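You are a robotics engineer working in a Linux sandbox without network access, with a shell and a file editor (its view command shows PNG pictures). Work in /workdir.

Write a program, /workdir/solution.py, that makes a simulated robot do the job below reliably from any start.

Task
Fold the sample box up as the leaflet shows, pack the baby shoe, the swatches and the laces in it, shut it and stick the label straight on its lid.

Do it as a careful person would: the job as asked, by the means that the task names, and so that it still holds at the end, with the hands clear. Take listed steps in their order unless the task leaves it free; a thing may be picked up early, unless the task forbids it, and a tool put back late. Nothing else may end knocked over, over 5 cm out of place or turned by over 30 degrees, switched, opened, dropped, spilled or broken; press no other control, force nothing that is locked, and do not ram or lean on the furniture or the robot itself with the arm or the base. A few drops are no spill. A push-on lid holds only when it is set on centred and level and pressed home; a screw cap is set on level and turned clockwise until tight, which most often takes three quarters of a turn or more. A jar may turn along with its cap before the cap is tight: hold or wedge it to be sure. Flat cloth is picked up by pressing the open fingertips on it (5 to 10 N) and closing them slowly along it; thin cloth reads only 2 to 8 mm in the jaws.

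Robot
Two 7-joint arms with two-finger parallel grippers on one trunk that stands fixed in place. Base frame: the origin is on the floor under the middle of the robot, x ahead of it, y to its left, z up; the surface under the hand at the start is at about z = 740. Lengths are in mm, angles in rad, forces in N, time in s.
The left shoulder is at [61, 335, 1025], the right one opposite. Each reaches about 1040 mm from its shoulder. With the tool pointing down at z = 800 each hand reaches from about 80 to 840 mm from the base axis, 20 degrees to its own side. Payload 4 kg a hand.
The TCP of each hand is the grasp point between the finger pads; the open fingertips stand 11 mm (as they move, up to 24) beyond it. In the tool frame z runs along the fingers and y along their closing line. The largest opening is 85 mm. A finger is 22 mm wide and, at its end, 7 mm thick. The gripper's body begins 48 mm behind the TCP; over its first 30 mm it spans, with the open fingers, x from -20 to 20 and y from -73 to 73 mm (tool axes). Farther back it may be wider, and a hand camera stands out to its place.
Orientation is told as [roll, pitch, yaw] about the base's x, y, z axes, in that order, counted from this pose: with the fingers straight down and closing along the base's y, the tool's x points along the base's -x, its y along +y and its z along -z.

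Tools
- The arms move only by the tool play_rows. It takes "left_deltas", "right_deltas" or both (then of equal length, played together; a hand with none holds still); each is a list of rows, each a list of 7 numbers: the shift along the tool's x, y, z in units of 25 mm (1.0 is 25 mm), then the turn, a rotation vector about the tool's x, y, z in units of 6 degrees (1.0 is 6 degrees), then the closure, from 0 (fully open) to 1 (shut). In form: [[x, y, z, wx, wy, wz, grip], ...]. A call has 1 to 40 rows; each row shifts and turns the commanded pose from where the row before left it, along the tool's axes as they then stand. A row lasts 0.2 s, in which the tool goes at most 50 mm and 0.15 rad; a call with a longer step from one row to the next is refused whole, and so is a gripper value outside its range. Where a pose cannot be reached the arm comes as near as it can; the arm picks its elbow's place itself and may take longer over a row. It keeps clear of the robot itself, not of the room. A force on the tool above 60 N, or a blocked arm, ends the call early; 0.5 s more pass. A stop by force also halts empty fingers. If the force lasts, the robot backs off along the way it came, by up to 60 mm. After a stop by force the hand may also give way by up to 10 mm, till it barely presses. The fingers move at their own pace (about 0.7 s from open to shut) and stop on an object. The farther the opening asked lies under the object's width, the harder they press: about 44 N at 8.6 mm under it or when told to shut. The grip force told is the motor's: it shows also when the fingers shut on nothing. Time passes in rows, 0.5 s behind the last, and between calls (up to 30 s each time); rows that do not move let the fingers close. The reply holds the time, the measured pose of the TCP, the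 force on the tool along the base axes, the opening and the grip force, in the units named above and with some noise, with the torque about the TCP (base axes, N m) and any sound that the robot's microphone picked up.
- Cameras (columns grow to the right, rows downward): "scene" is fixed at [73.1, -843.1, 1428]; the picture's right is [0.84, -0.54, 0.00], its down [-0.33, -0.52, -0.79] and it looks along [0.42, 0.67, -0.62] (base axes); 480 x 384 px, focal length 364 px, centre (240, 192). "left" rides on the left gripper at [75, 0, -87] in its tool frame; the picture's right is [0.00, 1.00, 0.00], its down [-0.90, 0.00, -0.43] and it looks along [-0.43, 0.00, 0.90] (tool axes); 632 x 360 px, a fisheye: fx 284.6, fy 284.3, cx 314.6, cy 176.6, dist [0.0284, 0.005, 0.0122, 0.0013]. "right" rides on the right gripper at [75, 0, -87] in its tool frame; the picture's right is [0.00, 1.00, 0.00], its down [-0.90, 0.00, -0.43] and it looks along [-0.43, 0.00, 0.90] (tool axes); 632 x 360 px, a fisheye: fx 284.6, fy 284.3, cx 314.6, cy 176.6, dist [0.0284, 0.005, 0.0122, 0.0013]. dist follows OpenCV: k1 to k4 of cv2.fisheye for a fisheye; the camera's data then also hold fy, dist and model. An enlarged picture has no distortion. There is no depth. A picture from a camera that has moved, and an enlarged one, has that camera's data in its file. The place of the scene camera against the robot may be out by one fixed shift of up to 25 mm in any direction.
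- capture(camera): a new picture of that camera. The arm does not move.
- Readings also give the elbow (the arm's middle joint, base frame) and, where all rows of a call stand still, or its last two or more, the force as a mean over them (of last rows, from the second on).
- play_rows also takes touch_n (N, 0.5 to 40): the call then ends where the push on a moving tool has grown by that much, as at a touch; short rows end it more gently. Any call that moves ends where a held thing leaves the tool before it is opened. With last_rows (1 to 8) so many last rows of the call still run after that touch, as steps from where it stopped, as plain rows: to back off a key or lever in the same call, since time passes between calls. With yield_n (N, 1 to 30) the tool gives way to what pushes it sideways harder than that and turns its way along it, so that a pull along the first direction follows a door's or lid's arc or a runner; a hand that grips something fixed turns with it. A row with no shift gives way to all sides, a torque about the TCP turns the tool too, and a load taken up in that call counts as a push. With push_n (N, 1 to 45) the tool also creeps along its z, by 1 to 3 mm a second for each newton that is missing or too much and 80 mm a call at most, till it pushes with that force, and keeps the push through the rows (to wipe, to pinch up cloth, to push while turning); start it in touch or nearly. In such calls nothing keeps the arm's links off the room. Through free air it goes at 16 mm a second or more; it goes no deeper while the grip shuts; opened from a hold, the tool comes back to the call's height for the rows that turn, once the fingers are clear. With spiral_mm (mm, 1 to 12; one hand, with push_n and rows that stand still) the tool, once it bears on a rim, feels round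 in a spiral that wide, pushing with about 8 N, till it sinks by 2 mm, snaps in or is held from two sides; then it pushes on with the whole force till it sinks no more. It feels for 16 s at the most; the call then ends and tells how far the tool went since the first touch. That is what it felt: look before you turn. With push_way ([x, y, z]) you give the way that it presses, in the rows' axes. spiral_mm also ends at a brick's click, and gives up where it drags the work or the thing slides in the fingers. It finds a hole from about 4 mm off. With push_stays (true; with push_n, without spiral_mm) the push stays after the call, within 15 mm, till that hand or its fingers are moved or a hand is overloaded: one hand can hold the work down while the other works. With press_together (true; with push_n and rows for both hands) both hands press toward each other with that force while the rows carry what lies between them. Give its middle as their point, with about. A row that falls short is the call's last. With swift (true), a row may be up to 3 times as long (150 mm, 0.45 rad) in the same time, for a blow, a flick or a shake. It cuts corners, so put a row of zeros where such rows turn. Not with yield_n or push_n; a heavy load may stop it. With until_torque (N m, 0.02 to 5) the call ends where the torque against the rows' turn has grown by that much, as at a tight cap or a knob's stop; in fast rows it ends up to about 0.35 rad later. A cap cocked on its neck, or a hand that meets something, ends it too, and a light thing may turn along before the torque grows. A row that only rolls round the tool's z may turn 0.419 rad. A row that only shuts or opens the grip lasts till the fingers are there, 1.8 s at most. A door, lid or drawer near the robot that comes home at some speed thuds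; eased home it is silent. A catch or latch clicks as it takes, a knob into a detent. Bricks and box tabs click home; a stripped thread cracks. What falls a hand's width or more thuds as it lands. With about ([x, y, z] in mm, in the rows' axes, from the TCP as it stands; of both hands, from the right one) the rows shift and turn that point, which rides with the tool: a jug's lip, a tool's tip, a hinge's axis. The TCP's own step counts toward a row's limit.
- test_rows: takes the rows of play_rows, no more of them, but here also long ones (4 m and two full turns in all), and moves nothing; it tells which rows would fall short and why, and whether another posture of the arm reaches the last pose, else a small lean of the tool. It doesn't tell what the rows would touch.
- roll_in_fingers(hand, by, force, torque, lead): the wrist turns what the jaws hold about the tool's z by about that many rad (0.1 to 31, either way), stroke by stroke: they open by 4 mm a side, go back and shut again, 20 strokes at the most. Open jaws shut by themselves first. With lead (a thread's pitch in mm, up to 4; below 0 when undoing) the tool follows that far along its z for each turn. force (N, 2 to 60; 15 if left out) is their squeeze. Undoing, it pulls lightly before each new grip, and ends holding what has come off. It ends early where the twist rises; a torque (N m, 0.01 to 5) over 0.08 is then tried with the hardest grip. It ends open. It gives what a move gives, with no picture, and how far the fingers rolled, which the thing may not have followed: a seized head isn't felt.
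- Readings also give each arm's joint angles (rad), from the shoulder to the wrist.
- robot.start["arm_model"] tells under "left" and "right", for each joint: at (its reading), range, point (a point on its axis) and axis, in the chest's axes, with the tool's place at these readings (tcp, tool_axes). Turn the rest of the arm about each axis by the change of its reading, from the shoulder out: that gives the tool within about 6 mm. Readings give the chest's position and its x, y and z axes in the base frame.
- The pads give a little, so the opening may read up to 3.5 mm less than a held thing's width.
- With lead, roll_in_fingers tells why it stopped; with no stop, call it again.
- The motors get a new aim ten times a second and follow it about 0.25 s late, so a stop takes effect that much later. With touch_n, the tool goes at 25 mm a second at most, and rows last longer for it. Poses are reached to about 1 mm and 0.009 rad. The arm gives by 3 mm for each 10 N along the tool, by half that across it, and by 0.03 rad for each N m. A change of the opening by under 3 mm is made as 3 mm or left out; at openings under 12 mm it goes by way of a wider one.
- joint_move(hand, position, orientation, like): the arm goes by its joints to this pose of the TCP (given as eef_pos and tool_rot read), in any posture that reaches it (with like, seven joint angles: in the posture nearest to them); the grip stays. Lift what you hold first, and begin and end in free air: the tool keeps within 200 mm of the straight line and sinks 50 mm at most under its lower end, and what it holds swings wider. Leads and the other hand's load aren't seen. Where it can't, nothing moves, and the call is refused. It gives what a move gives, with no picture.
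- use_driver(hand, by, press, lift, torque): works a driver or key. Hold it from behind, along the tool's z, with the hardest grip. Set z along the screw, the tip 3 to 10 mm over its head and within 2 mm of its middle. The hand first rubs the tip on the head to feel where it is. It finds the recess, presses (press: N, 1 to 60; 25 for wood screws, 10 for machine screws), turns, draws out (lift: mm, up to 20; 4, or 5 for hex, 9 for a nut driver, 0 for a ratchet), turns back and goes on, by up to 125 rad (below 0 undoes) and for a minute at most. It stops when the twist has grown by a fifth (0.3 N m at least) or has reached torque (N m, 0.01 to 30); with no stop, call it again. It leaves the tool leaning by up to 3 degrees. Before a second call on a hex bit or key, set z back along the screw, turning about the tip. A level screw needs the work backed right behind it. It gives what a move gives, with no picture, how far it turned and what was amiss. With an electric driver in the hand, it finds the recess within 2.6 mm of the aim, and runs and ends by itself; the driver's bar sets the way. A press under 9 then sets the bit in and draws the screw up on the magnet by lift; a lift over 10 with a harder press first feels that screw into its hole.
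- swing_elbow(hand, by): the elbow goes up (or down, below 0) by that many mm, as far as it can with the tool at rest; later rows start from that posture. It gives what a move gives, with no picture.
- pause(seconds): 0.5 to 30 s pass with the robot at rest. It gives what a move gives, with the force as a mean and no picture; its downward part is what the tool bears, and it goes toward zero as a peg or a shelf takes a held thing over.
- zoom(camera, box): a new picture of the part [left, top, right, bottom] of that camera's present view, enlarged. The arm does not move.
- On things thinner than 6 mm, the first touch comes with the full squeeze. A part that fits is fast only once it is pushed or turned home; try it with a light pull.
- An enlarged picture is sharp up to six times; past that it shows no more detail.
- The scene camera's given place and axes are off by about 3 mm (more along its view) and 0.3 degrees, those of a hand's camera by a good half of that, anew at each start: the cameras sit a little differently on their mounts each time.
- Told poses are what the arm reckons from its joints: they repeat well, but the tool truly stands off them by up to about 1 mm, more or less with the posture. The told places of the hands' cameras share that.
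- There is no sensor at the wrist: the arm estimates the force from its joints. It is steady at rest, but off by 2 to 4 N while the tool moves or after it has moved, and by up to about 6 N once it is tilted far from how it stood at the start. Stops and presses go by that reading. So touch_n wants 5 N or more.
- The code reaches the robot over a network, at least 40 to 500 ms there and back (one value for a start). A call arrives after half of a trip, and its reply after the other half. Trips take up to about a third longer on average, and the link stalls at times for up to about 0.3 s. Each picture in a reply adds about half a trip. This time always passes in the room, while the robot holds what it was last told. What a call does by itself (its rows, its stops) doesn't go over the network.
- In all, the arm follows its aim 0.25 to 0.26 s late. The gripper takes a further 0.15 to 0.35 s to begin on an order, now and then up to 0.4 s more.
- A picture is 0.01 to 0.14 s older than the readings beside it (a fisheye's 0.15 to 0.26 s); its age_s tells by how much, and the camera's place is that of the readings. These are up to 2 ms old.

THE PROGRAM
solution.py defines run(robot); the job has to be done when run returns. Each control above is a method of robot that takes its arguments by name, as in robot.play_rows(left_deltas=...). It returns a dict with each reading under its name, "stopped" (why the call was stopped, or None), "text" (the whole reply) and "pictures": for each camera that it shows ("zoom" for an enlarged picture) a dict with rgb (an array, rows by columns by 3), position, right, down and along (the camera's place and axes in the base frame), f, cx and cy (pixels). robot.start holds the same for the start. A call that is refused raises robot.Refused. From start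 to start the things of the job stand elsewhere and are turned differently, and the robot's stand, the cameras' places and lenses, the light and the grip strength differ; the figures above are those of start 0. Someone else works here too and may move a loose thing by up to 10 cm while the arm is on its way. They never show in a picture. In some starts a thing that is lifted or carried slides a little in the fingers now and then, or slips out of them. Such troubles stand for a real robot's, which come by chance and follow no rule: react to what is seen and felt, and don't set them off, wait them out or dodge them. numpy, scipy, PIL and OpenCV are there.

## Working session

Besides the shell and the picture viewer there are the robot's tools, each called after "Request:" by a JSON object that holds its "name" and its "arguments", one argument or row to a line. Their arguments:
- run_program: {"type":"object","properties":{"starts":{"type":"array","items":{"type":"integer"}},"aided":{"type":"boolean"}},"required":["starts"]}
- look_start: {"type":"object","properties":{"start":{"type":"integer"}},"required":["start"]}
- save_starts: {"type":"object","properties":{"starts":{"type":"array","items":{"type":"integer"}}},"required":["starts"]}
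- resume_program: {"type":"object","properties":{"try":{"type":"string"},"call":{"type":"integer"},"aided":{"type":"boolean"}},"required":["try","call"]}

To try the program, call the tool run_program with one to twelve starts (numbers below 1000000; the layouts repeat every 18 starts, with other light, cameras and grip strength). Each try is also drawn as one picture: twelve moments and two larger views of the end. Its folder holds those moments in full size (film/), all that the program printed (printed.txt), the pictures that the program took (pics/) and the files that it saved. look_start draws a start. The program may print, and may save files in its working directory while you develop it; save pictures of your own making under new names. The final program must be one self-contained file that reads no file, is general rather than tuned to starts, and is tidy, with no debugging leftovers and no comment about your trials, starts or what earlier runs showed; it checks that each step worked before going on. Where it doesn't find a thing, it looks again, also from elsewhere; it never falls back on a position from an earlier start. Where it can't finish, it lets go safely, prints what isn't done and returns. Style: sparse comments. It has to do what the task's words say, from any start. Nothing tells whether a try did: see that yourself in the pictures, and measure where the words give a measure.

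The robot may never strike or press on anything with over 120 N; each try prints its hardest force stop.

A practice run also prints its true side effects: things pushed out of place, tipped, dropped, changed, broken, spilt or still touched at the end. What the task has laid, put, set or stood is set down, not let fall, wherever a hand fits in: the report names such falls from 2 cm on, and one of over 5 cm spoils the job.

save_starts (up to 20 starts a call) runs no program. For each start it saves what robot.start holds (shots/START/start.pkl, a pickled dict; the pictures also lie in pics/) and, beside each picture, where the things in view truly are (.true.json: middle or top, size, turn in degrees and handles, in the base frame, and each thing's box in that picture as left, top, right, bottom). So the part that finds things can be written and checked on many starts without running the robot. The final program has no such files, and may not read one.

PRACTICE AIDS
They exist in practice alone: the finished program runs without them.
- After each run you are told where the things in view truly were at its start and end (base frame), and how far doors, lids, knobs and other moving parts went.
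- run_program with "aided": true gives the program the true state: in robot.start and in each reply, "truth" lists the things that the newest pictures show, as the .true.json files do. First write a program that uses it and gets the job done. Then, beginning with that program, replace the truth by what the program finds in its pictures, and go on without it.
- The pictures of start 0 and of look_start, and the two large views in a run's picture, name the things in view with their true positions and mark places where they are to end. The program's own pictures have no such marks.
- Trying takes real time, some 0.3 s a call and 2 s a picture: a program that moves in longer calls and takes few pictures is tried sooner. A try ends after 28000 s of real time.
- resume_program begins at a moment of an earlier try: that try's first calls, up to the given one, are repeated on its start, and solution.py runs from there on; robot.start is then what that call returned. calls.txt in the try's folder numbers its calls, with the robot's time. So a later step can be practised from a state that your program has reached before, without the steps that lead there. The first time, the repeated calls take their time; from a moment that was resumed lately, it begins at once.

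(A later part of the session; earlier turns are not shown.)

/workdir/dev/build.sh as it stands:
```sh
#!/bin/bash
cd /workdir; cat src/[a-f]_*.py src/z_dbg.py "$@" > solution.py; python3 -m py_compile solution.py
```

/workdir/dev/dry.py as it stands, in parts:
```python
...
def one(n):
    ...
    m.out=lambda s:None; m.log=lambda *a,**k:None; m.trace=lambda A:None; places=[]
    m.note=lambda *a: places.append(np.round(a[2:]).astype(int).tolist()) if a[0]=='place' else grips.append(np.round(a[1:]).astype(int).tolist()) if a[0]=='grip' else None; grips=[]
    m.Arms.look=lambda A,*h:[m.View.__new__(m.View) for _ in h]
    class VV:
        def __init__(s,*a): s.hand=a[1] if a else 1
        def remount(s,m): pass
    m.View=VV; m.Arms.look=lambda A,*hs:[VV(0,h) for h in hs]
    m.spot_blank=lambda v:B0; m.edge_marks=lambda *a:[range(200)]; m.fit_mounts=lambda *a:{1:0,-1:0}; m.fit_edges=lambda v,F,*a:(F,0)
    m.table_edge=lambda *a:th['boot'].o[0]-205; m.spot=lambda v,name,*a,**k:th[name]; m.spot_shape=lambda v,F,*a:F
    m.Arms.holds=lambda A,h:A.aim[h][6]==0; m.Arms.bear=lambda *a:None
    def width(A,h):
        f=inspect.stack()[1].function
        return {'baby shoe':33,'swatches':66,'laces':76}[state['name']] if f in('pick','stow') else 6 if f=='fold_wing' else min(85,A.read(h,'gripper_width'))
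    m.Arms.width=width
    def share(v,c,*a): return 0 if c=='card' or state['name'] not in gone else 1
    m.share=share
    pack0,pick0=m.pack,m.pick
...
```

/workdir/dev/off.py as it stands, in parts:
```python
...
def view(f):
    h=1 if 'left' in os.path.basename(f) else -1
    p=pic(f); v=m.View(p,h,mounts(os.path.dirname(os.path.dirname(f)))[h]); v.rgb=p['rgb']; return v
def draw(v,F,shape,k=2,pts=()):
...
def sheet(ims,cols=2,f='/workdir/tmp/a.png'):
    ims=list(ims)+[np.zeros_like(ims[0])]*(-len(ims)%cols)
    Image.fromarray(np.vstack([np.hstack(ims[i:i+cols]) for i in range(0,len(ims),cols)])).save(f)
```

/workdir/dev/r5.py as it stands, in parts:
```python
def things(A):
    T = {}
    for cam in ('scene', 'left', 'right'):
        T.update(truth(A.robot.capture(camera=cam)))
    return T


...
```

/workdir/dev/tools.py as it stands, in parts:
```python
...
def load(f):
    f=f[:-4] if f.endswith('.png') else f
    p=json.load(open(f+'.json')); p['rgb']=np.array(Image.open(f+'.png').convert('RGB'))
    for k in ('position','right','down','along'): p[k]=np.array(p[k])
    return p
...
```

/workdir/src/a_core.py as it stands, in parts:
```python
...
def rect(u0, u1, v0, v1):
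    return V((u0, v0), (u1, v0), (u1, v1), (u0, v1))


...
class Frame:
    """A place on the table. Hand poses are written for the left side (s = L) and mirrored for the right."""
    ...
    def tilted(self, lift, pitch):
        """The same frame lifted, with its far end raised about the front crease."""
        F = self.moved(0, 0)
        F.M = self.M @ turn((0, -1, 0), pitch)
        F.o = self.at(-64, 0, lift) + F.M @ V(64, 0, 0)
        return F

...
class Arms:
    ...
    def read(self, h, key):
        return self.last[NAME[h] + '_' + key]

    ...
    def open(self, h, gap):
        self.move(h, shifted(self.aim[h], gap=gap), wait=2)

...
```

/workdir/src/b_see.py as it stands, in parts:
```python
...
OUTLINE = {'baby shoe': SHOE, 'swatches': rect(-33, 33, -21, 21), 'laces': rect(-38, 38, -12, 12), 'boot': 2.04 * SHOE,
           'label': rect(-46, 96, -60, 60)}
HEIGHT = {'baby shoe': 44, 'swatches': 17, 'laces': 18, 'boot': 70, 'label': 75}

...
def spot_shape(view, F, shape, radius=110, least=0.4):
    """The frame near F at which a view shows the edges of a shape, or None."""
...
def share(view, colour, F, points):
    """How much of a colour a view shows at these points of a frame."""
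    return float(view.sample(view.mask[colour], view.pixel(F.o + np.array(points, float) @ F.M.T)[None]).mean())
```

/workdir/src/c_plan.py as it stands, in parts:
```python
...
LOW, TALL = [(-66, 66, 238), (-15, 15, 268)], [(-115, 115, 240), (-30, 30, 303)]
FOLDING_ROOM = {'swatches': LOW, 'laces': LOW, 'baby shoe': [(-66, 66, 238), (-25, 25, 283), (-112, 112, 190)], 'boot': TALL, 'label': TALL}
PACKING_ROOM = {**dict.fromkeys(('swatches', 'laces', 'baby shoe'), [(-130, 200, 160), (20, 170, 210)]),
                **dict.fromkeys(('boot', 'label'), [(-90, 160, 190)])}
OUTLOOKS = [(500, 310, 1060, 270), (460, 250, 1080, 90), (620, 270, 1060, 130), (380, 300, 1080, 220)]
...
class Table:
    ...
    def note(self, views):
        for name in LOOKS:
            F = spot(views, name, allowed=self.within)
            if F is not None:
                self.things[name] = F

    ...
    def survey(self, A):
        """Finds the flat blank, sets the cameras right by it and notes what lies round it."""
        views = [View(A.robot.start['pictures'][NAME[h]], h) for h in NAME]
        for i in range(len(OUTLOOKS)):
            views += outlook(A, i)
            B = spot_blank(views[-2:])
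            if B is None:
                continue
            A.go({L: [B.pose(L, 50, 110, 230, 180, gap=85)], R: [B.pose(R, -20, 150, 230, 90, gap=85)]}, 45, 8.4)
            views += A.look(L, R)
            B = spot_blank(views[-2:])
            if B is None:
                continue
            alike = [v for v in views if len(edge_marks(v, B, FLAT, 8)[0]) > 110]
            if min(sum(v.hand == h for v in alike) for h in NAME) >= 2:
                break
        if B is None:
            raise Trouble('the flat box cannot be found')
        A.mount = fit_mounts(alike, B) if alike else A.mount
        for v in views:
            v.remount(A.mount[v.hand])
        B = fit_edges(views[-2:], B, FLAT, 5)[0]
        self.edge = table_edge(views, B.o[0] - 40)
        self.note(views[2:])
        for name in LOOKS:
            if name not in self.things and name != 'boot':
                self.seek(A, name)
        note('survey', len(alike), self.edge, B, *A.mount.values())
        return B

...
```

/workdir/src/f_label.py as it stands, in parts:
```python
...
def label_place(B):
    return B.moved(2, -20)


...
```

View /workdir/tmp/a.png

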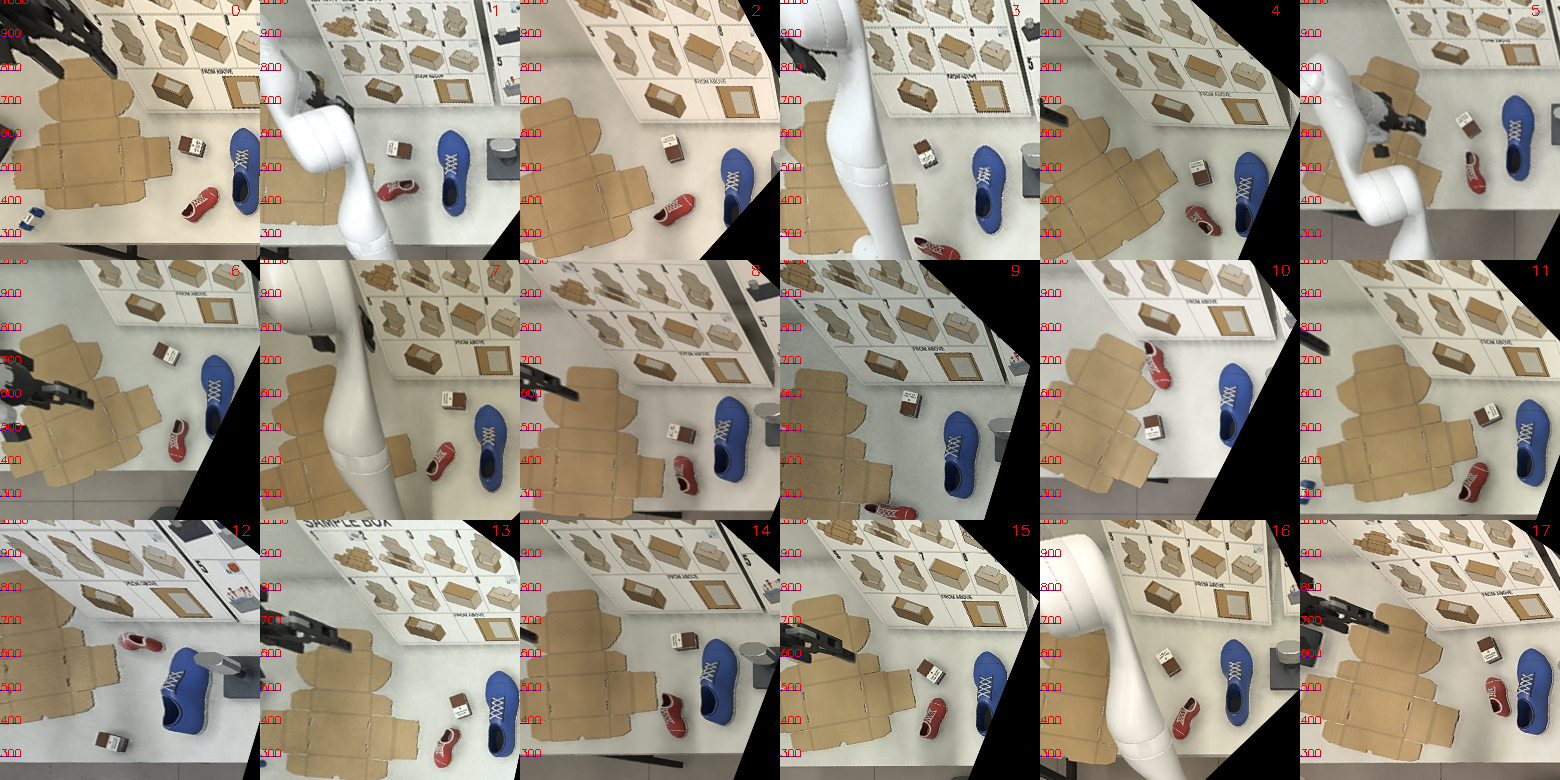

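```bash
cd /workdir; python3 - <<'E'
def sub(f,a,b,n=1):
    s=open(f).read(); assert s.count(a)>=1,(f,a); open(f,'w').write(s.replace(a,b) if n==0 else s.replace(a,b,n))
sub('src/b_see.py',"'label': rect(-46, 96, -60, 60)}","'label': rect(-46, 96, -60, 60), 'leaflet': rect(-64, 270, -230, 230)}")
sub('src/b_see.py',"'label': 75}","'label': 75, 'leaflet': 0}")
f='src/c_plan.py'
sub(f,"""FOLDING_ROOM = {'swatches': LOW, 'laces': LOW, 'baby shoe': [(-66, 66, 238), (-25, 25, 283), (-112, 112, 190)], 'boot': TALL, 'label': TALL}""",
"""FOLDING_ROOM = {'swatches': LOW, 'laces': LOW, 'leaflet': LOW, 'boot': TALL, 'label': TALL,
                'baby shoe': [(-66, 66, 238), (-25, 25, 283), (-112, 112, 190)]}""")
sub(f,"[(-90, 160, 190)])}","[(-90, 160, 190)]), 'leaflet': [(-66, 130, 170)]}")
sub(f,"        self.note(views[2:])\n","        self.things['leaflet'] = Frame(self.edge + 470, -330, 0).tilted(0, 54)\n        self.note(views[2:])\n")
sub('dev/dry.py',"th['boot'].o[0]-205;","th['boot'].o[0]-205-50*(n in(8,13,4,11) and {8:1}.get(n,0));")
E
dev/build.sh; ls runs/0{33,36,40,41}_start12/pics | grep png | tr '\n' ' '; cd dev; NEAR=12 OMP_NUM_THREADS=1 python3 dry.py 1 8 11 14 10 6 7 12 | cut -c1-150
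```

```text
148_right.png 154_scene.png 155_left.png 156_right.png 168_scene.png 169_left.png 170_right.png 183_scene.png 184_left.png 185_right.png 198_scene.png 199_left.png 200_right.png 202_scene.png 203_left.png 204_right.png 219_scene.png 220_left.png 221_right.png 225_scene.png 226_left.png 227_right.png 241_scene.png 242_left.png 243_right.png 249_scene.png 250_left.png 251_right.png 253_scene.png 254_left.png 255_right.png 257_scene.png 258_left.png 259_right.png 263_scene.png 264_left.png 265_right.png 267_scene.png 268_left.png 269_right.png 273_scene.png 274_left.png 275_right.png 276_scene.png 277_left.png 278_right.png 148_right.png 153_scene.png 154_left.png 155_right.png 170_scene.png 171_left.png 172_right.png 176_scene.png 177_left.png 178_right.png 192_scene.png 193_left.png 194_right.png 200_scene.png 201_left.png 202_right.png 204_scene.png 205_left.png 206_right.png 208_scene.png 209_left.png 210_right.png 214_scene.png 215_left.png 216_right.png 218_scene.png 219_left.png 220_right.png 224_scene.png 225_left.png 226_right.png 227_scene.png 228_left.png 229_right.png 230_scene.png 231_left.png 232_right.png 233_scene.png 234_left.png 235_right.png 237_right.png 238_zoom.png 247_right.png 248_zoom.png 250_right.png 251_zoom.png 255_right.png 256_zoom.png 259_right.png 260_zoom.png 264_right.png 265_zoom.png 267_right.png 268_zoom.png 270_right.png 271_zoom.png 273_right.png 274_zoom.png 276_right.png 277_zoom.png 279_right.png 280_zoom.png 282_right.png 283_zoom.png 287_right.png 288_zoom.png 295_right.png 296_zoom.png 239_right.png 248_right.png 249_zoom.png 252_right.png 253_zoom.png 255_right.png 256_zoom.png 260_right.png 261_zoom.png 263_right.png 264_zoom.png 269_right.png 270_zoom.png 272_right.png 273_zoom.png 275_right.png 276_zoom.png 278_right.png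 279_zoom.png 281_right.png 282_zoom.png 285_right.png 286_zoom.png 293_right.png 294_zoom.png 296_zoom.png 301_scene.png 302_zoom.png 304_scene.png 305_zoom.png 307_scene.png 308_zoom.png 310_scene.png 311_zoom.png == 1 t497 calls 198 [[520, 40, 24, 3, 279, 619], [480, 30, 0, 29, 316, 641]] psi 80 [[41, 391, 0, 0, -260], [35, 504, 0, 0, -8], [66, 299, 0, 0, 79]]
== 8 t494 calls 198 [[450, -20, 3, 3, 300, 581], [460, -10, 0, 30, 284, 616]] psi 80 [[15, 308, 0, 0, -161], [26, 445, 0, 0, -14], [79, 287, 0, 0, 36]
== 11 t501 calls 198 [[540, -70, 6, 22, 389, 647], [490, -50, 0, 30, 301, 658]] psi 80 [[46, 312, 12, 0, -200], [14, 522, 12, 0, -156], [51, 280, 0, 0
   lay_label:1252 l hits label 4 
== 14 t498 calls 198 [[493, 30, 12, 30, 295, 571], [493, 30, 0, 30, 327, 652]] psi 80 [[18, 398, 0, 0, -178], [-1, 669, -12, 0, 6], [7, 359, 0, 0, 106
   pick:1019 r hits boot 0 
== 10 t496 calls 198 [[463, 70, -12, 0, 300, 692], [493, 120, -12, 25, 273, 668]] psi 45 [[47, 676, 0, 0, -169], [33, 494, 0, 0, -78], [27, 406, 0, 0,
   lift_side:840 l hits laces 5 
   peel:693 l hits laces 4 
== 6 t498 calls 198 [[463, 10, 0, 30, 319, 616], [473, 10, -3, 30, 287, 626]] psi 65 [[14, 372, -12, -10, -194], [24, 658, 0, 0, -26], [59, 516, 0, 0,
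== 7 t497 calls 198 [[460, -60, 9, 30, 302, 547], [460, -60, -9, 30, 288, 658]] psi 60 [[38, 328, 0, 0, -211], [9, 591, -12, 0, -3], [62, 326, 0, 0, 3
== 12 t496 calls 198 [[450, 20, 6, 30, 279, 566], [430, 50, -3, 30, 308, 601]] psi 80 [[20, 569, 0, 0, -101], [55, 320, 0, 0, -17], [153, 292, 0, 0, 6
```

```bash
cd /workdir; cat > tmp/t1.py <<'E'
import sys; sys.path.insert(0,'/workdir/dev')
from off import *
import off
off.mounts=lambda d:{1:np.zeros(6),-1:np.zeros(6)}
ims=[]
def box(f):
    d=json.load(open(f[:-4]+'.true.json')); d=d if isinstance(d,list) else d['things']
    t=[t for t in d if t['name']=='sample box'][0]; return m.Frame(*t['centre'][:2],t['yaw']+90)
B=m.Frame(455,-10,0)
for f,sh in (('033_start12/pics/156_right.png','TRAY'),('033_start12/pics/170_right.png','TRAY'),('040_start12/pics/294_right.png','SHUT'),('040_start12/pics/239_right.png','SHUT'),('040_start12/pics/293_right.png','ON_LID'),('040_start12/pics/278_right.png','LAID')):
    f='/workdir/runs/'+f
    if not os.path.exists(f): continue
    v=view(f); S=getattr(m,sh)
    F=m.spot_shape(v,B if sh in('TRAY','SHUT') else m.label_place(B),S); print(sh); ims.append(draw(v,F or B,S,1))
    print(m.share(v,'red',B,[(u,v_,25) for u in range(-60, 61, 3) for v_ in range(-82, 83, 3)]))
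sheet(ims)
E
python3 tmp/t1.py
```

```text
   spot shape 99.9 0.02 (345.3,-76.8,19.6) 
TRAY
0.0
   spot shape 0.9 0.58 (456.5,2.2,0.3) 
TRAY
0.13892094790935516
   spot shape 0.3 0.72 (456.5,17.5,0.3) 
SHUT
0.0
   spot shape 0.6 0.80 (458.2,-10.4,5.4) 
ON_LID
0.0
   spot shape 99.9 0.57 (353.4,-4.9,-0.3) 
LAID
0.0
```

View /workdir/tmp/a.png

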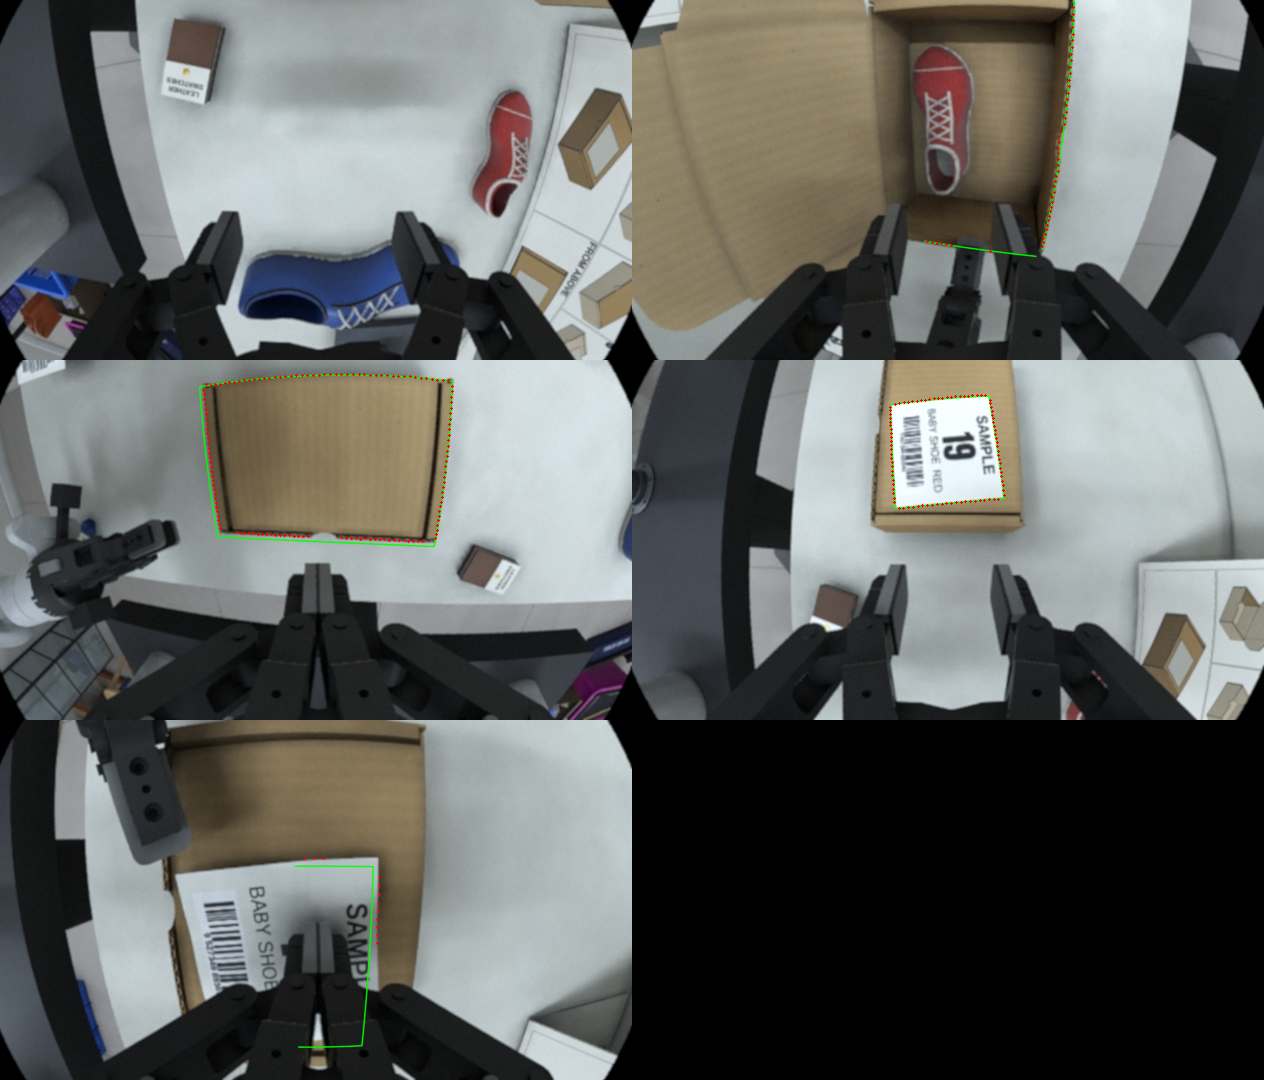

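Request:
{"name": "run_program", "arguments": {
  "starts": [12,1,3,5],
  "aided": true
}}

```text
start 12: the program ran to its end; ended at 590 s after 299 calls; force stops 0; side effects: none; picture: runs/044_start12/film.png
truly, at the start (base frame, mm): sample box middle [532.0, 60.0, 741.0], turned -81.0 degrees; baby shoe middle [625.0, -255.0, 762.0], turned -11.0 degrees; sample box inside top [536.0, 60.0, 743.0], turned -81.0 degrees; swatches middle [333.0, -173.0, 748.0], turned 163.0 degrees; laces middle [340.0, 398.0, 749.0], turned -23.0 degrees; label middle [623.0, 323.0, 815.0], turned -94.0 degrees; label feeder middle [660.0, 321.0, 777.0], turned -94.0 degrees; sample box left inner wall middle [500.0, 259.0, 741.0], turned to 0.0 degrees (shut 90.0, open 0.0); sample box left wall top middle [506.0, 222.0, 741.0], turned to 0.0 degrees (shut 90.0, open 0.0); sample box left outer wall middle [512.0, 186.0, 741.0], turned to 0.0 degrees (shut 90.0, open 0.0); sample box right wall top middle [559.0, -103.0, 741.0], turned to 0.0 degrees (shut 90.0, open 0.0); sample box left back ear middle [609.0, 192.0, 741.0], turned to 0.0 degrees (shut 90.0, open 0.0); sample box right inner wall middle [565.0, -139.0, 741.0], turned to 0.0 degrees (shut 90.0, open 0.0); sample box right outer wall middle [553.0, -66.0, 741.0], turned to 0.0 degrees (shut 90.0, open 0.0); sample box right front ear middle [456.0, -73.0, 741.0], turned to -0.0 degrees (shut 90.0, open 0.0); sample box right back ear middle [647.0, -42.0, 741.0], turned to 0.0 degrees (shut 90.0, open 0.0)
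truly, at the end (base frame, mm): swatches middle [333.0, -173.0, 748.0], turned 163.0 degrees; label middle [533.0, 301.0, 740.0], turned 178.0 degrees; sample box left wall top middle [417.0, 144.0, 810.0], turned to 88.5 degrees (shut 90.0, open 0.0); sample box left lid wing middle [417.0, 130.0, 782.0], turned to 102.2 degrees (shut 90.0, open 0.0); sample box left outer wall middle [417.0, 147.0, 776.0], turned to 89.6 degrees (shut 90.0, open 0.0); sample box left inner wall middle [417.0, 140.0, 776.0], turned to 90.9 degrees (shut 90.0, open 0.0); sample box lid middle [417.0, 53.0, 807.0], turned to 90.9 degrees (shut 90.0, open 0.0); sample box front wall middle [352.0, 54.0, 775.0], turned to 89.4 degrees (shut 90.0, open 0.0); sample box back wall middle [480.0, 53.0, 776.0], turned to 91.0 degrees (shut 90.0, open 0.0); sample box right wall top middle [416.0, -37.0, 810.0], turned to 85.7 degrees (shut 90.0, open 0.0); sample box right inner wall middle [416.0, -33.0, 777.0], turned to 93.7 degrees (shut 90.0, open 0.0); sample box right outer wall middle [416.0, -40.0, 776.0], turned to 89.6 degrees (shut 90.0, open 0.0); label feeder middle [660.0, 321.0, 777.0], turned -94.0 degrees; football boot middle [483.0, -408.0, 775.0], turned 90.0 degrees; leaflet middle [789.0, -325.0, 873.0], turned -90.0 degrees
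truly, parts that move: sample box left inner wall turns from 90 (shut) to 0 (open) degrees: 0 at the start, 0 to 134.9 on the way, 90.9 at the end; sample box left wall top turns from 90 (shut) to 0 (open) degrees: 0 at the start, 0 to 90.5 on the way, 88.5 at the end; sample box left outer wall turns from 90 (shut) to 0 (open) degrees: 0 at the start, -0.1 to 90.4 on the way, 89.6 at the end; sample box right wall top turns from 90 (shut) to 0 (open) degrees: 0 at the start, -0.3 to 87.3 on the way, 85.7 at the end; sample box left back ear turns from 90 (shut) to 0 (open) degrees: 0 at the start, 0 to 171.6 on the way, 90 at the end; sample box right inner wall turns from 90 (shut) to 0 (open) degrees: 0 at the start, 0 to 131.8 on the way, 93.7 at the end; sample box right outer wall turns from 90 (shut) to 0 (open) degrees: 0 at the start, -1.9 to 90.4 on the way, 89.6 at the end; sample box right front ear turns from 90 (shut) to 0 (open) degrees: -0 at the start, -9.4 to 170.3 on the way, 89.6 at the end
Stopped: the label does not come off its feeder. Not done: labelling it.

start 1: the program ran to its end; ended at 529 s after 257 calls; force stops 0; side effects: none; picture: runs/044_start1/film.png
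truly, at the start (base frame, mm): sample box middle [467.0, 71.0, 741.0], turned -92.0 degrees; baby shoe middle [435.0, -240.0, 762.0], turned 10.0 degrees; sample box inside top [471.0, 71.0, 743.0], turned -92.0 degrees; swatches middle [554.0, -245.0, 748.0], turned -8.0 degrees; laces middle [346.0, 261.0, 749.0], turned 169.0 degrees; label middle [607.0, 314.0, 815.0], turned -95.0 degrees; sample box right inner wall middle [459.0, -131.0, 741.0], turned to 0.0 degrees (shut 90.0, open 0.0); sample box right wall top middle [461.0, -94.0, 741.0], turned to 0.0 degrees (shut 90.0, open 0.0); sample box right outer wall middle [462.0, -57.0, 741.0], turned to 0.0 degrees (shut 90.0, open 0.0); sample box right back ear middle [559.0, -51.0, 741.0], turned to 0.0 degrees (shut 90.0, open 0.0); sample box left inner wall middle [474.0, 272.0, 741.0], turned to 0.0 degrees (shut 90.0, open 0.0); sample box left wall top middle [473.0, 235.0, 741.0], turned to 0.0 degrees (shut 90.0, open 0.0); sample box left outer wall middle [472.0, 198.0, 741.0], turned to 0.0 degrees (shut 90.0, open 0.0); sample box right lid wing middle [658.0, -44.0, 741.0], turned to 0.0 degrees (shut 90.0, open 0.0); sample box right front ear middle [366.0, -44.0, 741.0], turned to -0.0 degrees (shut 90.0, open 0.0); label feeder middle [644.0, 311.0, 777.0], turned -95.0 degrees
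truly, at the end (base frame, mm): sample box middle [494.0, 34.0, 741.0], turned -87.0 degrees; baby shoe middle [514.0, 39.0, 765.0], turned 4.0 degrees; sample box inside top [498.0, 34.0, 743.0], turned -87.0 degrees; swatches middle [554.0, -245.0, 748.0], turned -8.0 degrees; laces middle [455.0, 32.0, 752.0], turned 94.0 degrees; label middle [607.0, 314.0, 815.0], turned -95.0 degrees; sample box tuck flap middle [424.0, 31.0, 874.0], turned to 44.0 degrees (shut 90.0, open 0.0); sample box lid middle [505.0, 35.0, 844.0], turned to 55.0 degrees (shut 90.0, open 0.0); sample box right lid wing middle [494.0, -43.0, 824.0], turned to 101.5 degrees (shut 90.0, open 0.0); sample box left lid wing middle [487.0, 110.0, 824.0], turned to 103.1 degrees (shut 90.0, open 0.0); sample box right wall top middle [499.0, -56.0, 810.0], turned to 85.2 degrees (shut 90.0, open 0.0); sample box front wall middle [431.0, 31.0, 775.0], turned to 90.8 degrees (shut 90.0, open 0.0); sample box left wall top middle [490.0, 124.0, 810.0], turned to 88.0 degrees (shut 90.0, open 0.0); sample box right inner wall middle [499.0, -52.0, 777.0], turned to 94.1 degrees (shut 90.0, open 0.0); sample box right outer wall middle [499.0, -59.0, 776.0], turned to 89.6 degrees (shut 90.0, open 0.0); sample box left inner wall middle [490.0, 121.0, 776.0], turned to 91.4 degrees (shut 90.0, open 0.0)
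truly, parts that move: sample box right inner wall turns from 90 (shut) to 0 (open) degrees: 0 at the start, 0 to 131 on the way, 94.1 at the end; sample box right wall top turns from 90 (shut) to 0 (open) degrees: 0 at the start, -0.3 to 87.2 on the way, 85.2 at the end; sample box right outer wall turns from 90 (shut) to 0 (open) degrees: 0 at the start, -1.9 to 90.4 on the way, 89.6 at the end; sample box right back ear turns from 90 (shut) to 0 (open) degrees: 0 at the start, 0 to 172 on the way, 89.6 at the end; sample box left inner wall turns from 90 (shut) to 0 (open) degrees: 0 at the start, 0 to 134.6 on the way, 91.4 at the end; sample box left wall top turns from 90 (shut) to 0 (open) degrees: 0 at the start, 0 to 89.5 on the way, 88 at the end; sample box left outer wall turns from 90 (shut) to 0 (open) degrees: 0 at the start, 0 to 90.4 on the way, 89.6 at the end; sample box right lid wing turns from 90 (shut) to 0 (open) degrees: 0 at the start, -2.8 to 172 on the way, 101.5 at the end
Stopped: the lid does not stay shut. Not done: shutting the box, labelling it.

start 3: the program ran to its end; ended at 528 s after 256 calls; force stops 0; side effects: none; picture: runs/044_start3/film.png
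truly, at the start (base frame, mm): sample box middle [384.0, -5.0, 741.0], turned -86.0 degrees; baby shoe middle [252.0, -309.0, 762.0], turned 159.0 degrees; sample box inside top [388.0, -5.0, 743.0], turned -86.0 degrees; swatches middle [540.0, -271.0, 748.0], turned 115.0 degrees; laces middle [423.0, 364.0, 749.0], turned 156.0 degrees; label middle [555.0, 222.0, 815.0], turned -67.0 degrees; sample box left back ear middle [474.0, 120.0, 741.0], turned to 0.0 degrees (shut 90.0, open 0.0); sample box left wall top middle [374.0, 160.0, 741.0], turned to 0.0 degrees (shut 90.0, open 0.0); sample box left outer wall middle [377.0, 122.0, 741.0], turned to 0.0 degrees (shut 90.0, open 0.0); sample box right inner wall middle [397.0, -206.0, 741.0], turned to 0.0 degrees (shut 90.0, open 0.0); sample box left inner wall middle [372.0, 196.0, 741.0], turned to 0.0 degrees (shut 90.0, open 0.0); sample box right wall top middle [395.0, -169.0, 741.0], turned to 0.0 degrees (shut 90.0, open 0.0); label feeder middle [589.0, 236.0, 777.0], turned -67.0 degrees; sample box right back ear middle [488.0, -117.0, 741.0], turned to 0.0 degrees (shut 90.0, open 0.0); sample box right outer wall middle [392.0, -132.0, 741.0], turned to 0.0 degrees (shut 90.0, open 0.0); sample box left lid wing middle [573.0, 114.0, 741.0], turned to 0.0 degrees (shut 90.0, open 0.0)
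truly, at the end (base frame, mm): swatches middle [540.0, -271.0, 748.0], turned 115.0 degrees; label middle [378.0, -36.0, 809.0], turned -94.0 degrees; label feeder middle [589.0, 236.0, 777.0], turned -67.0 degrees; football boot middle [433.0, -458.0, 775.0], turned 90.0 degrees; leaflet middle [748.0, -372.0, 873.0], turned -89.0 degrees; sample box right wall top middle [372.0, -108.0, 810.0], turned to 88.2 degrees (shut 90.0, open 0.0); sample box right outer wall middle [372.0, -111.0, 776.0], turned to 89.6 degrees (shut 90.0, open 0.0); sample box left wall top middle [391.0, 72.0, 810.0], turned to 85.8 degrees (shut 90.0, open 0.0); sample box right inner wall middle [373.0, -104.0, 776.0], turned to 91.2 degrees (shut 90.0, open 0.0); sample box right lid wing middle [374.0, -95.0, 782.0], turned to 101.2 degrees (shut 90.0, open 0.0); sample box left outer wall middle [391.0, 75.0, 776.0], turned to 89.6 degrees (shut 90.0, open 0.0); sample box left inner wall middle [391.0, 68.0, 777.0], turned to 93.6 degrees (shut 90.0, open 0.0); sample box back wall middle [445.0, -24.0, 776.0], turned to 91.1 degrees (shut 90.0, open 0.0); sample box lid middle [382.0, -18.0, 807.0], turned to 91.0 degrees (shut 90.0, open 0.0); shoe jack middle [475.0, -699.0, 793.0], turned -180.0 degrees; sample box front wall middle [318.0, -11.0, 775.0], turned to 89.3 degrees (shut 90.0, open 0.0)
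truly, parts that move: sample box left back ear turns from 90 (shut) to 0 (open) degrees: 0 at the start, 0 to 172 on the way, 89.6 at the end; sample box left wall top turns from 90 (shut) to 0 (open) degrees: 0 at the start, 0 to 89.1 on the way, 85.8 at the end; sample box left outer wall turns from 90 (shut) to 0 (open) degrees: 0 at the start, -0.1 to 90.4 on the way, 89.6 at the end; sample box right inner wall turns from 90 (shut) to 0 (open) degrees: 0 at the start, 0 to 134 on the way, 91.2 at the end; sample box left inner wall turns from 90 (shut) to 0 (open) degrees: 0 at the start, 0 to 135.7 on the way, 93.6 at the end; sample box right wall top turns from 90 (shut) to 0 (open) degrees: 0 at the start, -0.1 to 90.6 on the way, 88.2 at the end; sample box right back ear turns from 90 (shut) to 0 (open) degrees: 0 at the start, 0 to 172 on the way, 89.6 at the end; sample box right outer wall turns from 90 (shut) to 0 (open) degrees: 0 at the start, -2 to 90.4 on the way, 89.6 at the end

start 5: the program ran to its end; ended at 572 s after 265 calls; force stops 0; side effects: none; picture: runs/044_start5/film.png
truly, at the start (base frame, mm): sample box middle [510.0, 13.0, 741.0], turned -109.0 degrees; baby shoe middle [478.0, -330.0, 762.0], turned 98.0 degrees; sample box inside top [514.0, 12.0, 743.0], turned -109.0 degrees; swatches middle [622.0, -310.0, 748.0], turned -54.0 degrees; laces middle [457.0, 311.0, 749.0], turned 53.0 degrees; label middle [546.0, 346.0, 815.0], turned -74.0 degrees; sample box right inner wall middle [444.0, -177.0, 741.0], turned to 0.0 degrees (shut 90.0, open 0.0); sample box right back ear middle [562.0, -131.0, 741.0], turned to 0.0 degrees (shut 90.0, open 0.0); sample box right wall top middle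 [456.0, -143.0, 741.0], turned to 0.0 degrees (shut 90.0, open 0.0); sample box right outer wall middle [468.0, -107.0, 741.0], turned to 0.0 degrees (shut 90.0, open 0.0); sample box right lid wing middle [659.0, -153.0, 741.0], turned to 0.0 degrees (shut 90.0, open 0.0); football boot middle [583.0, -458.0, 775.0], turned 90.0 degrees; sample box right front ear middle [380.0, -67.0, 741.0], turned to -0.0 degrees (shut 90.0, open 0.0); sample box back wall middle [603.0, -20.0, 741.0], turned to -0.0 degrees (shut 90.0, open 0.0); sample box left front ear middle [458.0, 157.0, 741.0], turned to -0.0 degrees (shut 90.0, open 0.0); sample box lid middle [694.0, -51.0, 741.0], turned to -0.0 degrees (shut 90.0, open 0.0)
truly, at the end (base frame, mm): swatches middle [622.0, -310.0, 748.0], turned -54.0 degrees; label middle [471.0, -19.0, 809.0], turned -87.0 degrees; label feeder middle [581.0, 356.0, 777.0], turned -74.0 degrees; football boot middle [583.0, -458.0, 775.0], turned 90.0 degrees; sample box left wall top middle [467.0, 93.0, 810.0], turned to 89.4 degrees (shut 90.0, open 0.0); sample box right wall top middle [475.0, -87.0, 810.0], turned to 81.9 degrees (shut 90.0, open 0.0); sample box left outer wall middle [467.0, 96.0, 776.0], turned to 89.6 degrees (shut 90.0, open 0.0); sample box right outer wall middle [475.0, -91.0, 776.0], turned to 89.7 degrees (shut 90.0, open 0.0); sample box left inner wall middle [467.0, 89.0, 776.0], turned to 90.0 degrees (shut 90.0, open 0.0); sample box left lid wing middle [468.0, 79.0, 782.0], turned to 103.1 degrees (shut 90.0, open 0.0); sample box right inner wall middle [475.0, -84.0, 777.0], turned to 97.5 degrees (shut 90.0, open 0.0); sample box lid middle [471.0, 3.0, 807.0], turned to 91.1 degrees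 (shut 90.0, open 0.0); sample box back wall middle [534.0, 6.0, 776.0], turned to 91.0 degrees (shut 90.0, open 0.0); leaflet middle [889.0, -375.0, 873.0], turned -90.0 degrees; sample box front wall middle [407.0, 0.0, 775.0], turned to 89.3 degrees (shut 90.0, open 0.0); shoe jack middle [625.0, -699.0, 793.0], turned 180.0 degrees
truly, parts that move: sample box right inner wall turns from 90 (shut) to 0 (open) degrees: 0 at the start, 0 to 131.1 on the way, 97.5 at the end; sample box right back ear turns from 90 (shut) to 0 (open) degrees: 0 at the start, 0 to 172 on the way, 89.6 at the end; sample box right wall top turns from 90 (shut) to 0 (open) degrees: 0 at the start, -0.5 to 85.7 on the way, 81.9 at the end; sample box right outer wall turns from 90 (shut) to 0 (open) degrees: 0 at the start, -1.7 to 90.4 on the way, 89.7 at the end; sample box right lid wing turns from 90 (shut) to 0 (open) degrees: 0 at the start, -2.9 to 172 on the way, 100.9 at the end; sample box right front ear turns from 90 (shut) to 0 (open) degrees: -0 at the start, -9.6 to 167.5 on the way, 89.6 at the end; sample box back wall turns from 90 (shut) to 0 (open) degrees: -0 at the start, -0.7 to 130 on the way, 91 at the end; sample box left front ear turns from 90 (shut) to 0 (open) degrees: -0 at the start, -0 to 171.5 on the way, 89.6 at the end
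```

```bash
cd /workdir; sed -n '20,400p' runs/044_start12/log.txt | cut -c1-190
```

```text
carried t80 r[-63.7 -49.5 45.5] d[-0 -1 -1] f[-1 -1 1] w2.7 l[106.8 60.8 171.8] d[1 1 -0] f[-0 -3 -1] w3.0 box0,-1,0/1 F89 B89 Lid-20
   spot shape 0.6 0.82 (460.2,-11.3,-0.1) T(460,-11,0)
box t88 box-0,0,0/0 Lid-22
ear t95 r[-47.3 -46.6 13.6] d[1 0 0] f[2 -1 1] box-0,0,0/0 F78 RFe170
ear t102 r[45.5 -46.1 13.8] d[1 -0 0] f[-3 -0 1] box-0,0,0/0 RFe94 RBe172
held t112 l[74.4 61.3 177.9] d[-1 1 -10] f[0 0 18] w3.0 box-0,-1,0/0 F84 B92 Lid-9 RBe95
   spot shape 0.6 0.81 (459.3,-11.9,-0.1) T(460,-12,0)
box t115 box1,-0,0/0
push -1.4 t119 r[-1.0 -239.2 0.0] d[0 8 -1] f[1 -10 5] l[75.1 61.9 177.9] d[-0 1 -10] f[1 0 18] w3.0 box1,-0,0/0
peeled t122 r[-1.4 -173.0 63.2] d[0 0 -0] f[1 -2 2] box-0,1,0/0 RT11 RI80
hem t126 r[0.5 -185.5 41.4] d[-1 -1 -0] f[2 1 -0] w2.7 box-0,-0,0/0 RO2 RT5 RI56
let go t131 r[0.4 -158.0 142.1] d[-0 0 -0] f[1 0 -1] w39.9 box-0,-2,0/0 RO35 RT0 RI35
astride t136 r[28.1 -93.7 84.1] d[-0 0 -1] f[2 -2 1] w61.9 box-1,-2,0/0 RO83 RT5 RI51
level t139 r[28.4 -82.4 51.1] d[-0 -0 -1] f[1 -0 3] w33.4 box-1,-2,0/0 RO89 RT10 RI122
down t141 r[28.2 -87.9 44.6] d[-0 0 -6] f[-1 -2 12] w17.9 box-1,-2,0/0 RFe90 RBe92 RT29 RI132
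 !! t143 stopped in row 5 (right hand): the held thing left the tool; the commanded pose is now the measured one
pressed t150 r[30.1 -91.4 8.0] d[-2 1 -22] f[-9 -11 45] w9.1 box-0,-2,0/0 RBe90 RT69 RI111
loose t152 r[29.8 -90.2 7.9] d[-2 0 -22] f[-6 -9 44] w14.1 box-1,-1,0/0
pressed t159 r[30.1 -90.6 7.5] d[-2 1 -23] f[-5 -9 42] w9.1 box-1,-0,0/0 RT72 RI108
 !! t161 heard: click, click
loose t161 r[30.0 -88.6 6.6] d[-2 -1 -22] f[-6 -7 46] w14.1 box-2,-1,0/0 RT87 RI93
outside 0.00 clicks 2 t168 box-2,-0,0/0
wall held t174 r[-10.6 -90.4 47.0] d[1 0 -10] f[-5 -3 20] w9.5 l[74.3 61.2 177.5] d[0 2 -10] f[-1 -4 16] w3.0 box-2,-1,0/0 F88
   spot shape 0.6 0.83 (460.9,-9.3,0.5) T(460,-10,0)
box t191 box-1,-1,-1/0 B88 Lid-24
ear t198 l[-47.6 46.0 13.7] d[1 0 0] f[1 -1 0] box-2,-2,-1/0 LFe172
ear t206 l[45.9 45.4 13.6] d[1 1 0] f[-3 -1 1] box-1,-2,-1/0 LFe95 LBe172
   spot shape 0.6 0.83 (461.6,-10.1,0.5) T(460,-11,0)
box t211 box-2,-1,-0/0
push -1.7 t215 l[-1.0 238.9 0.2] d[0 -7 -1] f[-1 11 7] r[-10.9 -91.5 46.4] d[-2 -0 -9] f[0 -0 20] w9.5 box-2,-1,-0/0
peeled t219 l[-1.6 173.2 66.3] d[0 -0 -4] f[-2 2 11] box-2,-5,-0/0 LT7 LI80
hem t223 l[-0.6 185.6 41.2] d[1 1 -0] f[-1 -4 0] w3.0 box-1,-2,-0/0 LI55
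let go t228 l[0.2 158.2 141.9] d[-0 -0 -0] f[-1 -1 1] w39.9 box-1,-2,-0/0 LI35
astride t232 l[27.8 93.8 84.0] d[0 -0 -0] f[-2 -3 -0] w61.6 box-1,-2,-0/0 LBe95 LO79 LI53
level t236 l[27.7 81.2 51.3] d[0 1 -1] f[-1 -3 3] w33.4 box-1,-2,-0/0 LFe91 LBe91 LO86 LT12 LI120
down t237 l[28.2 85.1 44.3] d[-0 2 -5] f[-2 -6 7] w17.9 box-1,-1,-0/0 LO90 LT25 LI135
 !! t239 stopped in row 4 (left hand): the held thing left the tool; the commanded pose is now the measured one
pressed t246 l[29.2 89.7 7.8] d[-1 0 -21] f[-5 5 40] w9.1 box-1,-1,-0/0 LT73 LI108
 !! t248 heard: click, click
loose t248 l[29.4 87.7 6.2] d[-1 2 -19] f[-4 4 41] w14.4 box-1,-1,-0/0 LT90 LI90
outside 0.00 clicks 2 t256 box-1,-1,-0/0
   place -4.30 420.00 50.00 -3 28.46 300.47 593.27 
   spot shape 0.4 0.82 (416.1,50.0,-3.0) T(415,49,-3)
box t266 box-1,-1,0/0
in tray baby shoe 0 t266 box-1,-1,0/0
   grip 22.38 573.52 0 0 -94.00 
   spot baby shoe 0.73 (626.2,-250.0,82.0) T(625,-255,79)
   grip 22.88 571.13 0 0 -98.00 
gripped t278 r[623.6 -268.1 759.8] d[0 0 -2] f[0 0 2] w32.3
slid t295 r[20.6 18.0 27.7] d[0 -0 -2] f[-1 -1 6] w32.3 box-1,-1,0/0
   spot shape 0.4 0.83 (416.1,50.3,-3.0) T(415,49,-3)
box t309 box-1,-1,-0/0
in tray baby shoe 3556 t309 box-1,-1,-0/0
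   spot shape 0.4 0.80 (415.8,50.2,-3.0) T(415,49,-3)
box t313 box-1,-1,-0/0
in tray swatches 2950 t313 box-1,-1,-0/0
   spot shape 0.5 0.84 (416.6,49.0,-2.9) T(415,49,-3)
box t319 box-2,-0,-0/0
in tray laces 0 t319 box-2,-0,-0/0
   grip 154.43 290.89 0 0 68.00 
   spot laces 0.81 (339.4,397.3,156.0) T(340,398,-23)
   grip 153.26 291.42 0 0 66.00 
gripped t330 l[339.5 397.8 744.0] d[-0 -0 -1] f[-0 -1 0] w76.0
slid t344 l[-39.8 0.9 7.1] d[-0 -1 -0] f[-2 2 5] w76.0 box-2,-0,-0/0
   spot shape 0.4 0.85 (416.3,48.9,-3.0) T(415,49,-3)
box t353 box-1,0,0/0
in tray laces 842 t353 box-1,0,0/0
upright t368 l[67.8 -40.3 205.6] d[-4 0 -7] f[1 -1 12] w2.7 box-10,-1,0/0 B91 Lid-8 T8
wing flat t375 r[61.8 -60.2 161.8] d[1 -2 -0] f[3 4 2] w6.8 l[65.5 -41.1 206.2] d[-2 1 -8] f[-3 -1 13] w3.0 box-8,-1,-1/3 Lid-2 T4 RW172
   spot shape 0.4 0.83 (415.6,50.1,-3.6) T(415,49,-4)
box t392 box-1,-1,-0/0 Lid-12 RW101
upright t405 r[65.9 39.3 209.0] d[-2 1 -6] f[4 -1 11] w2.7 box4,-2,-0/0 Lid-1 T1
wing flat t412 l[64.5 61.4 162.1] d[-1 1 -0] f[-1 -6 -1] w6.1 r[65.6 40.4 208.9] d[-2 -0 -6] f[1 0 10] w3.0 box2,-1,-0/0 LW172
tuck t422 l[20.0 60.7 149.5] d[-0 1 -2] f[-3 -6 4] w6.1 r[-21.7 35.7 161.1] d[1 -1 -3] f[-2 -0 8] box4,-2,2/1 Lid30 T107
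lid 66 t426 l[-17.2 62.1 104.1] d[-3 -0 -1] f[2 -7 3] w6.1 r[-62.0 35.1 86.7] d[2 -0 1] f[-2 1 4] box7,0,3/0 Lid66 T105
shut t435 r[-36.0 -0.3 67.4] d[-0 0 -0] f[1 1 5] box4,2,2/0 Lid91 T88 LW102
   spot shape 0.4 0.68 (420.7,51.9,-2.1) T(420,52,-2)
box t446 box-1,0,0/0
ajar 0.00 t456 box-1,0,0/0
   spot label 0.67 (622.9,323.1,-4.0) T(623,323,-4)
pinch 80 t473 l[-41.5 37.5 75.4] d[-0 0 -0] f[-3 -6 1] box-187,-283,1/0
peeled t478 l[-41.8 35.3 90.9] d[-0 0 0] f[-2 -4 -2] box-187,-283,1/0
up t481 l[-41.9 38.7 184.7] d[0 -1 0] f[-2 -6 -1] box-187,-283,1/0
   spot shape 2.2 0.28 (430.3,31.7,-2.2) T(420,53,-2)
laid t490 l[-28.2 36.3 110.7] d[-2 2 -14] f[3 -3 34] box-3,21,0/4
   spot label 0.65 (563.0,324.0,-2.0) T(533,301,-92)
   spot label 0.47 (553.5,349.5,-20.0) T(533,301,-92)
   spot label 0.63 (563.0,325.0,-2.0) T(533,301,-92)
pinch 80 t520 l[-42.2 37.3 74.7] d[0 1 1] f[-2 -4 -1] box-127,-277,1/0
peeled t525 l[-41.9 35.1 90.3] d[0 0 1] f[-3 -5 -1] box-127,-277,1/0
up t528 l[-42.3 37.4 184.8] d[0 1 0] f[-2 -6 -1] box-127,-277,1/0
   spot shape 99.9 0.02 (466.8,27.2,-17.1) T(419,53,-1)
laid t536 l[-30.6 35.5 109.1] d[1 2 -13] f[3 -3 36] box-4,21,1/5 LT89
   spot label 0.48 (553.8,348.4,-20.0) T(533,301,-92)
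   spot label 0.63 (563.0,325.0,-2.0) T(533,301,-92)
pinch 80 t567 l[-42.2 37.7 75.1] d[0 0 0] f[-3 -6 0] box-128,-270,3/0
peeled t572 l[-42.3 35.2 91.3] d[0 0 -0] f[-2 -5 -2] box-128,-270,3/0
up t574 l[-42.2 37.8 184.4] d[0 0 1] f[-3 -6 -1] box-128,-270,3/0
   spot shape 99.9 0.02 (467.9,57.2,-20.1) T(417,53,0)
laid t583 l[-27.2 35.7 109.4] d[-3 2 -13] f[6 -3 35] box-6,21,2/2
```

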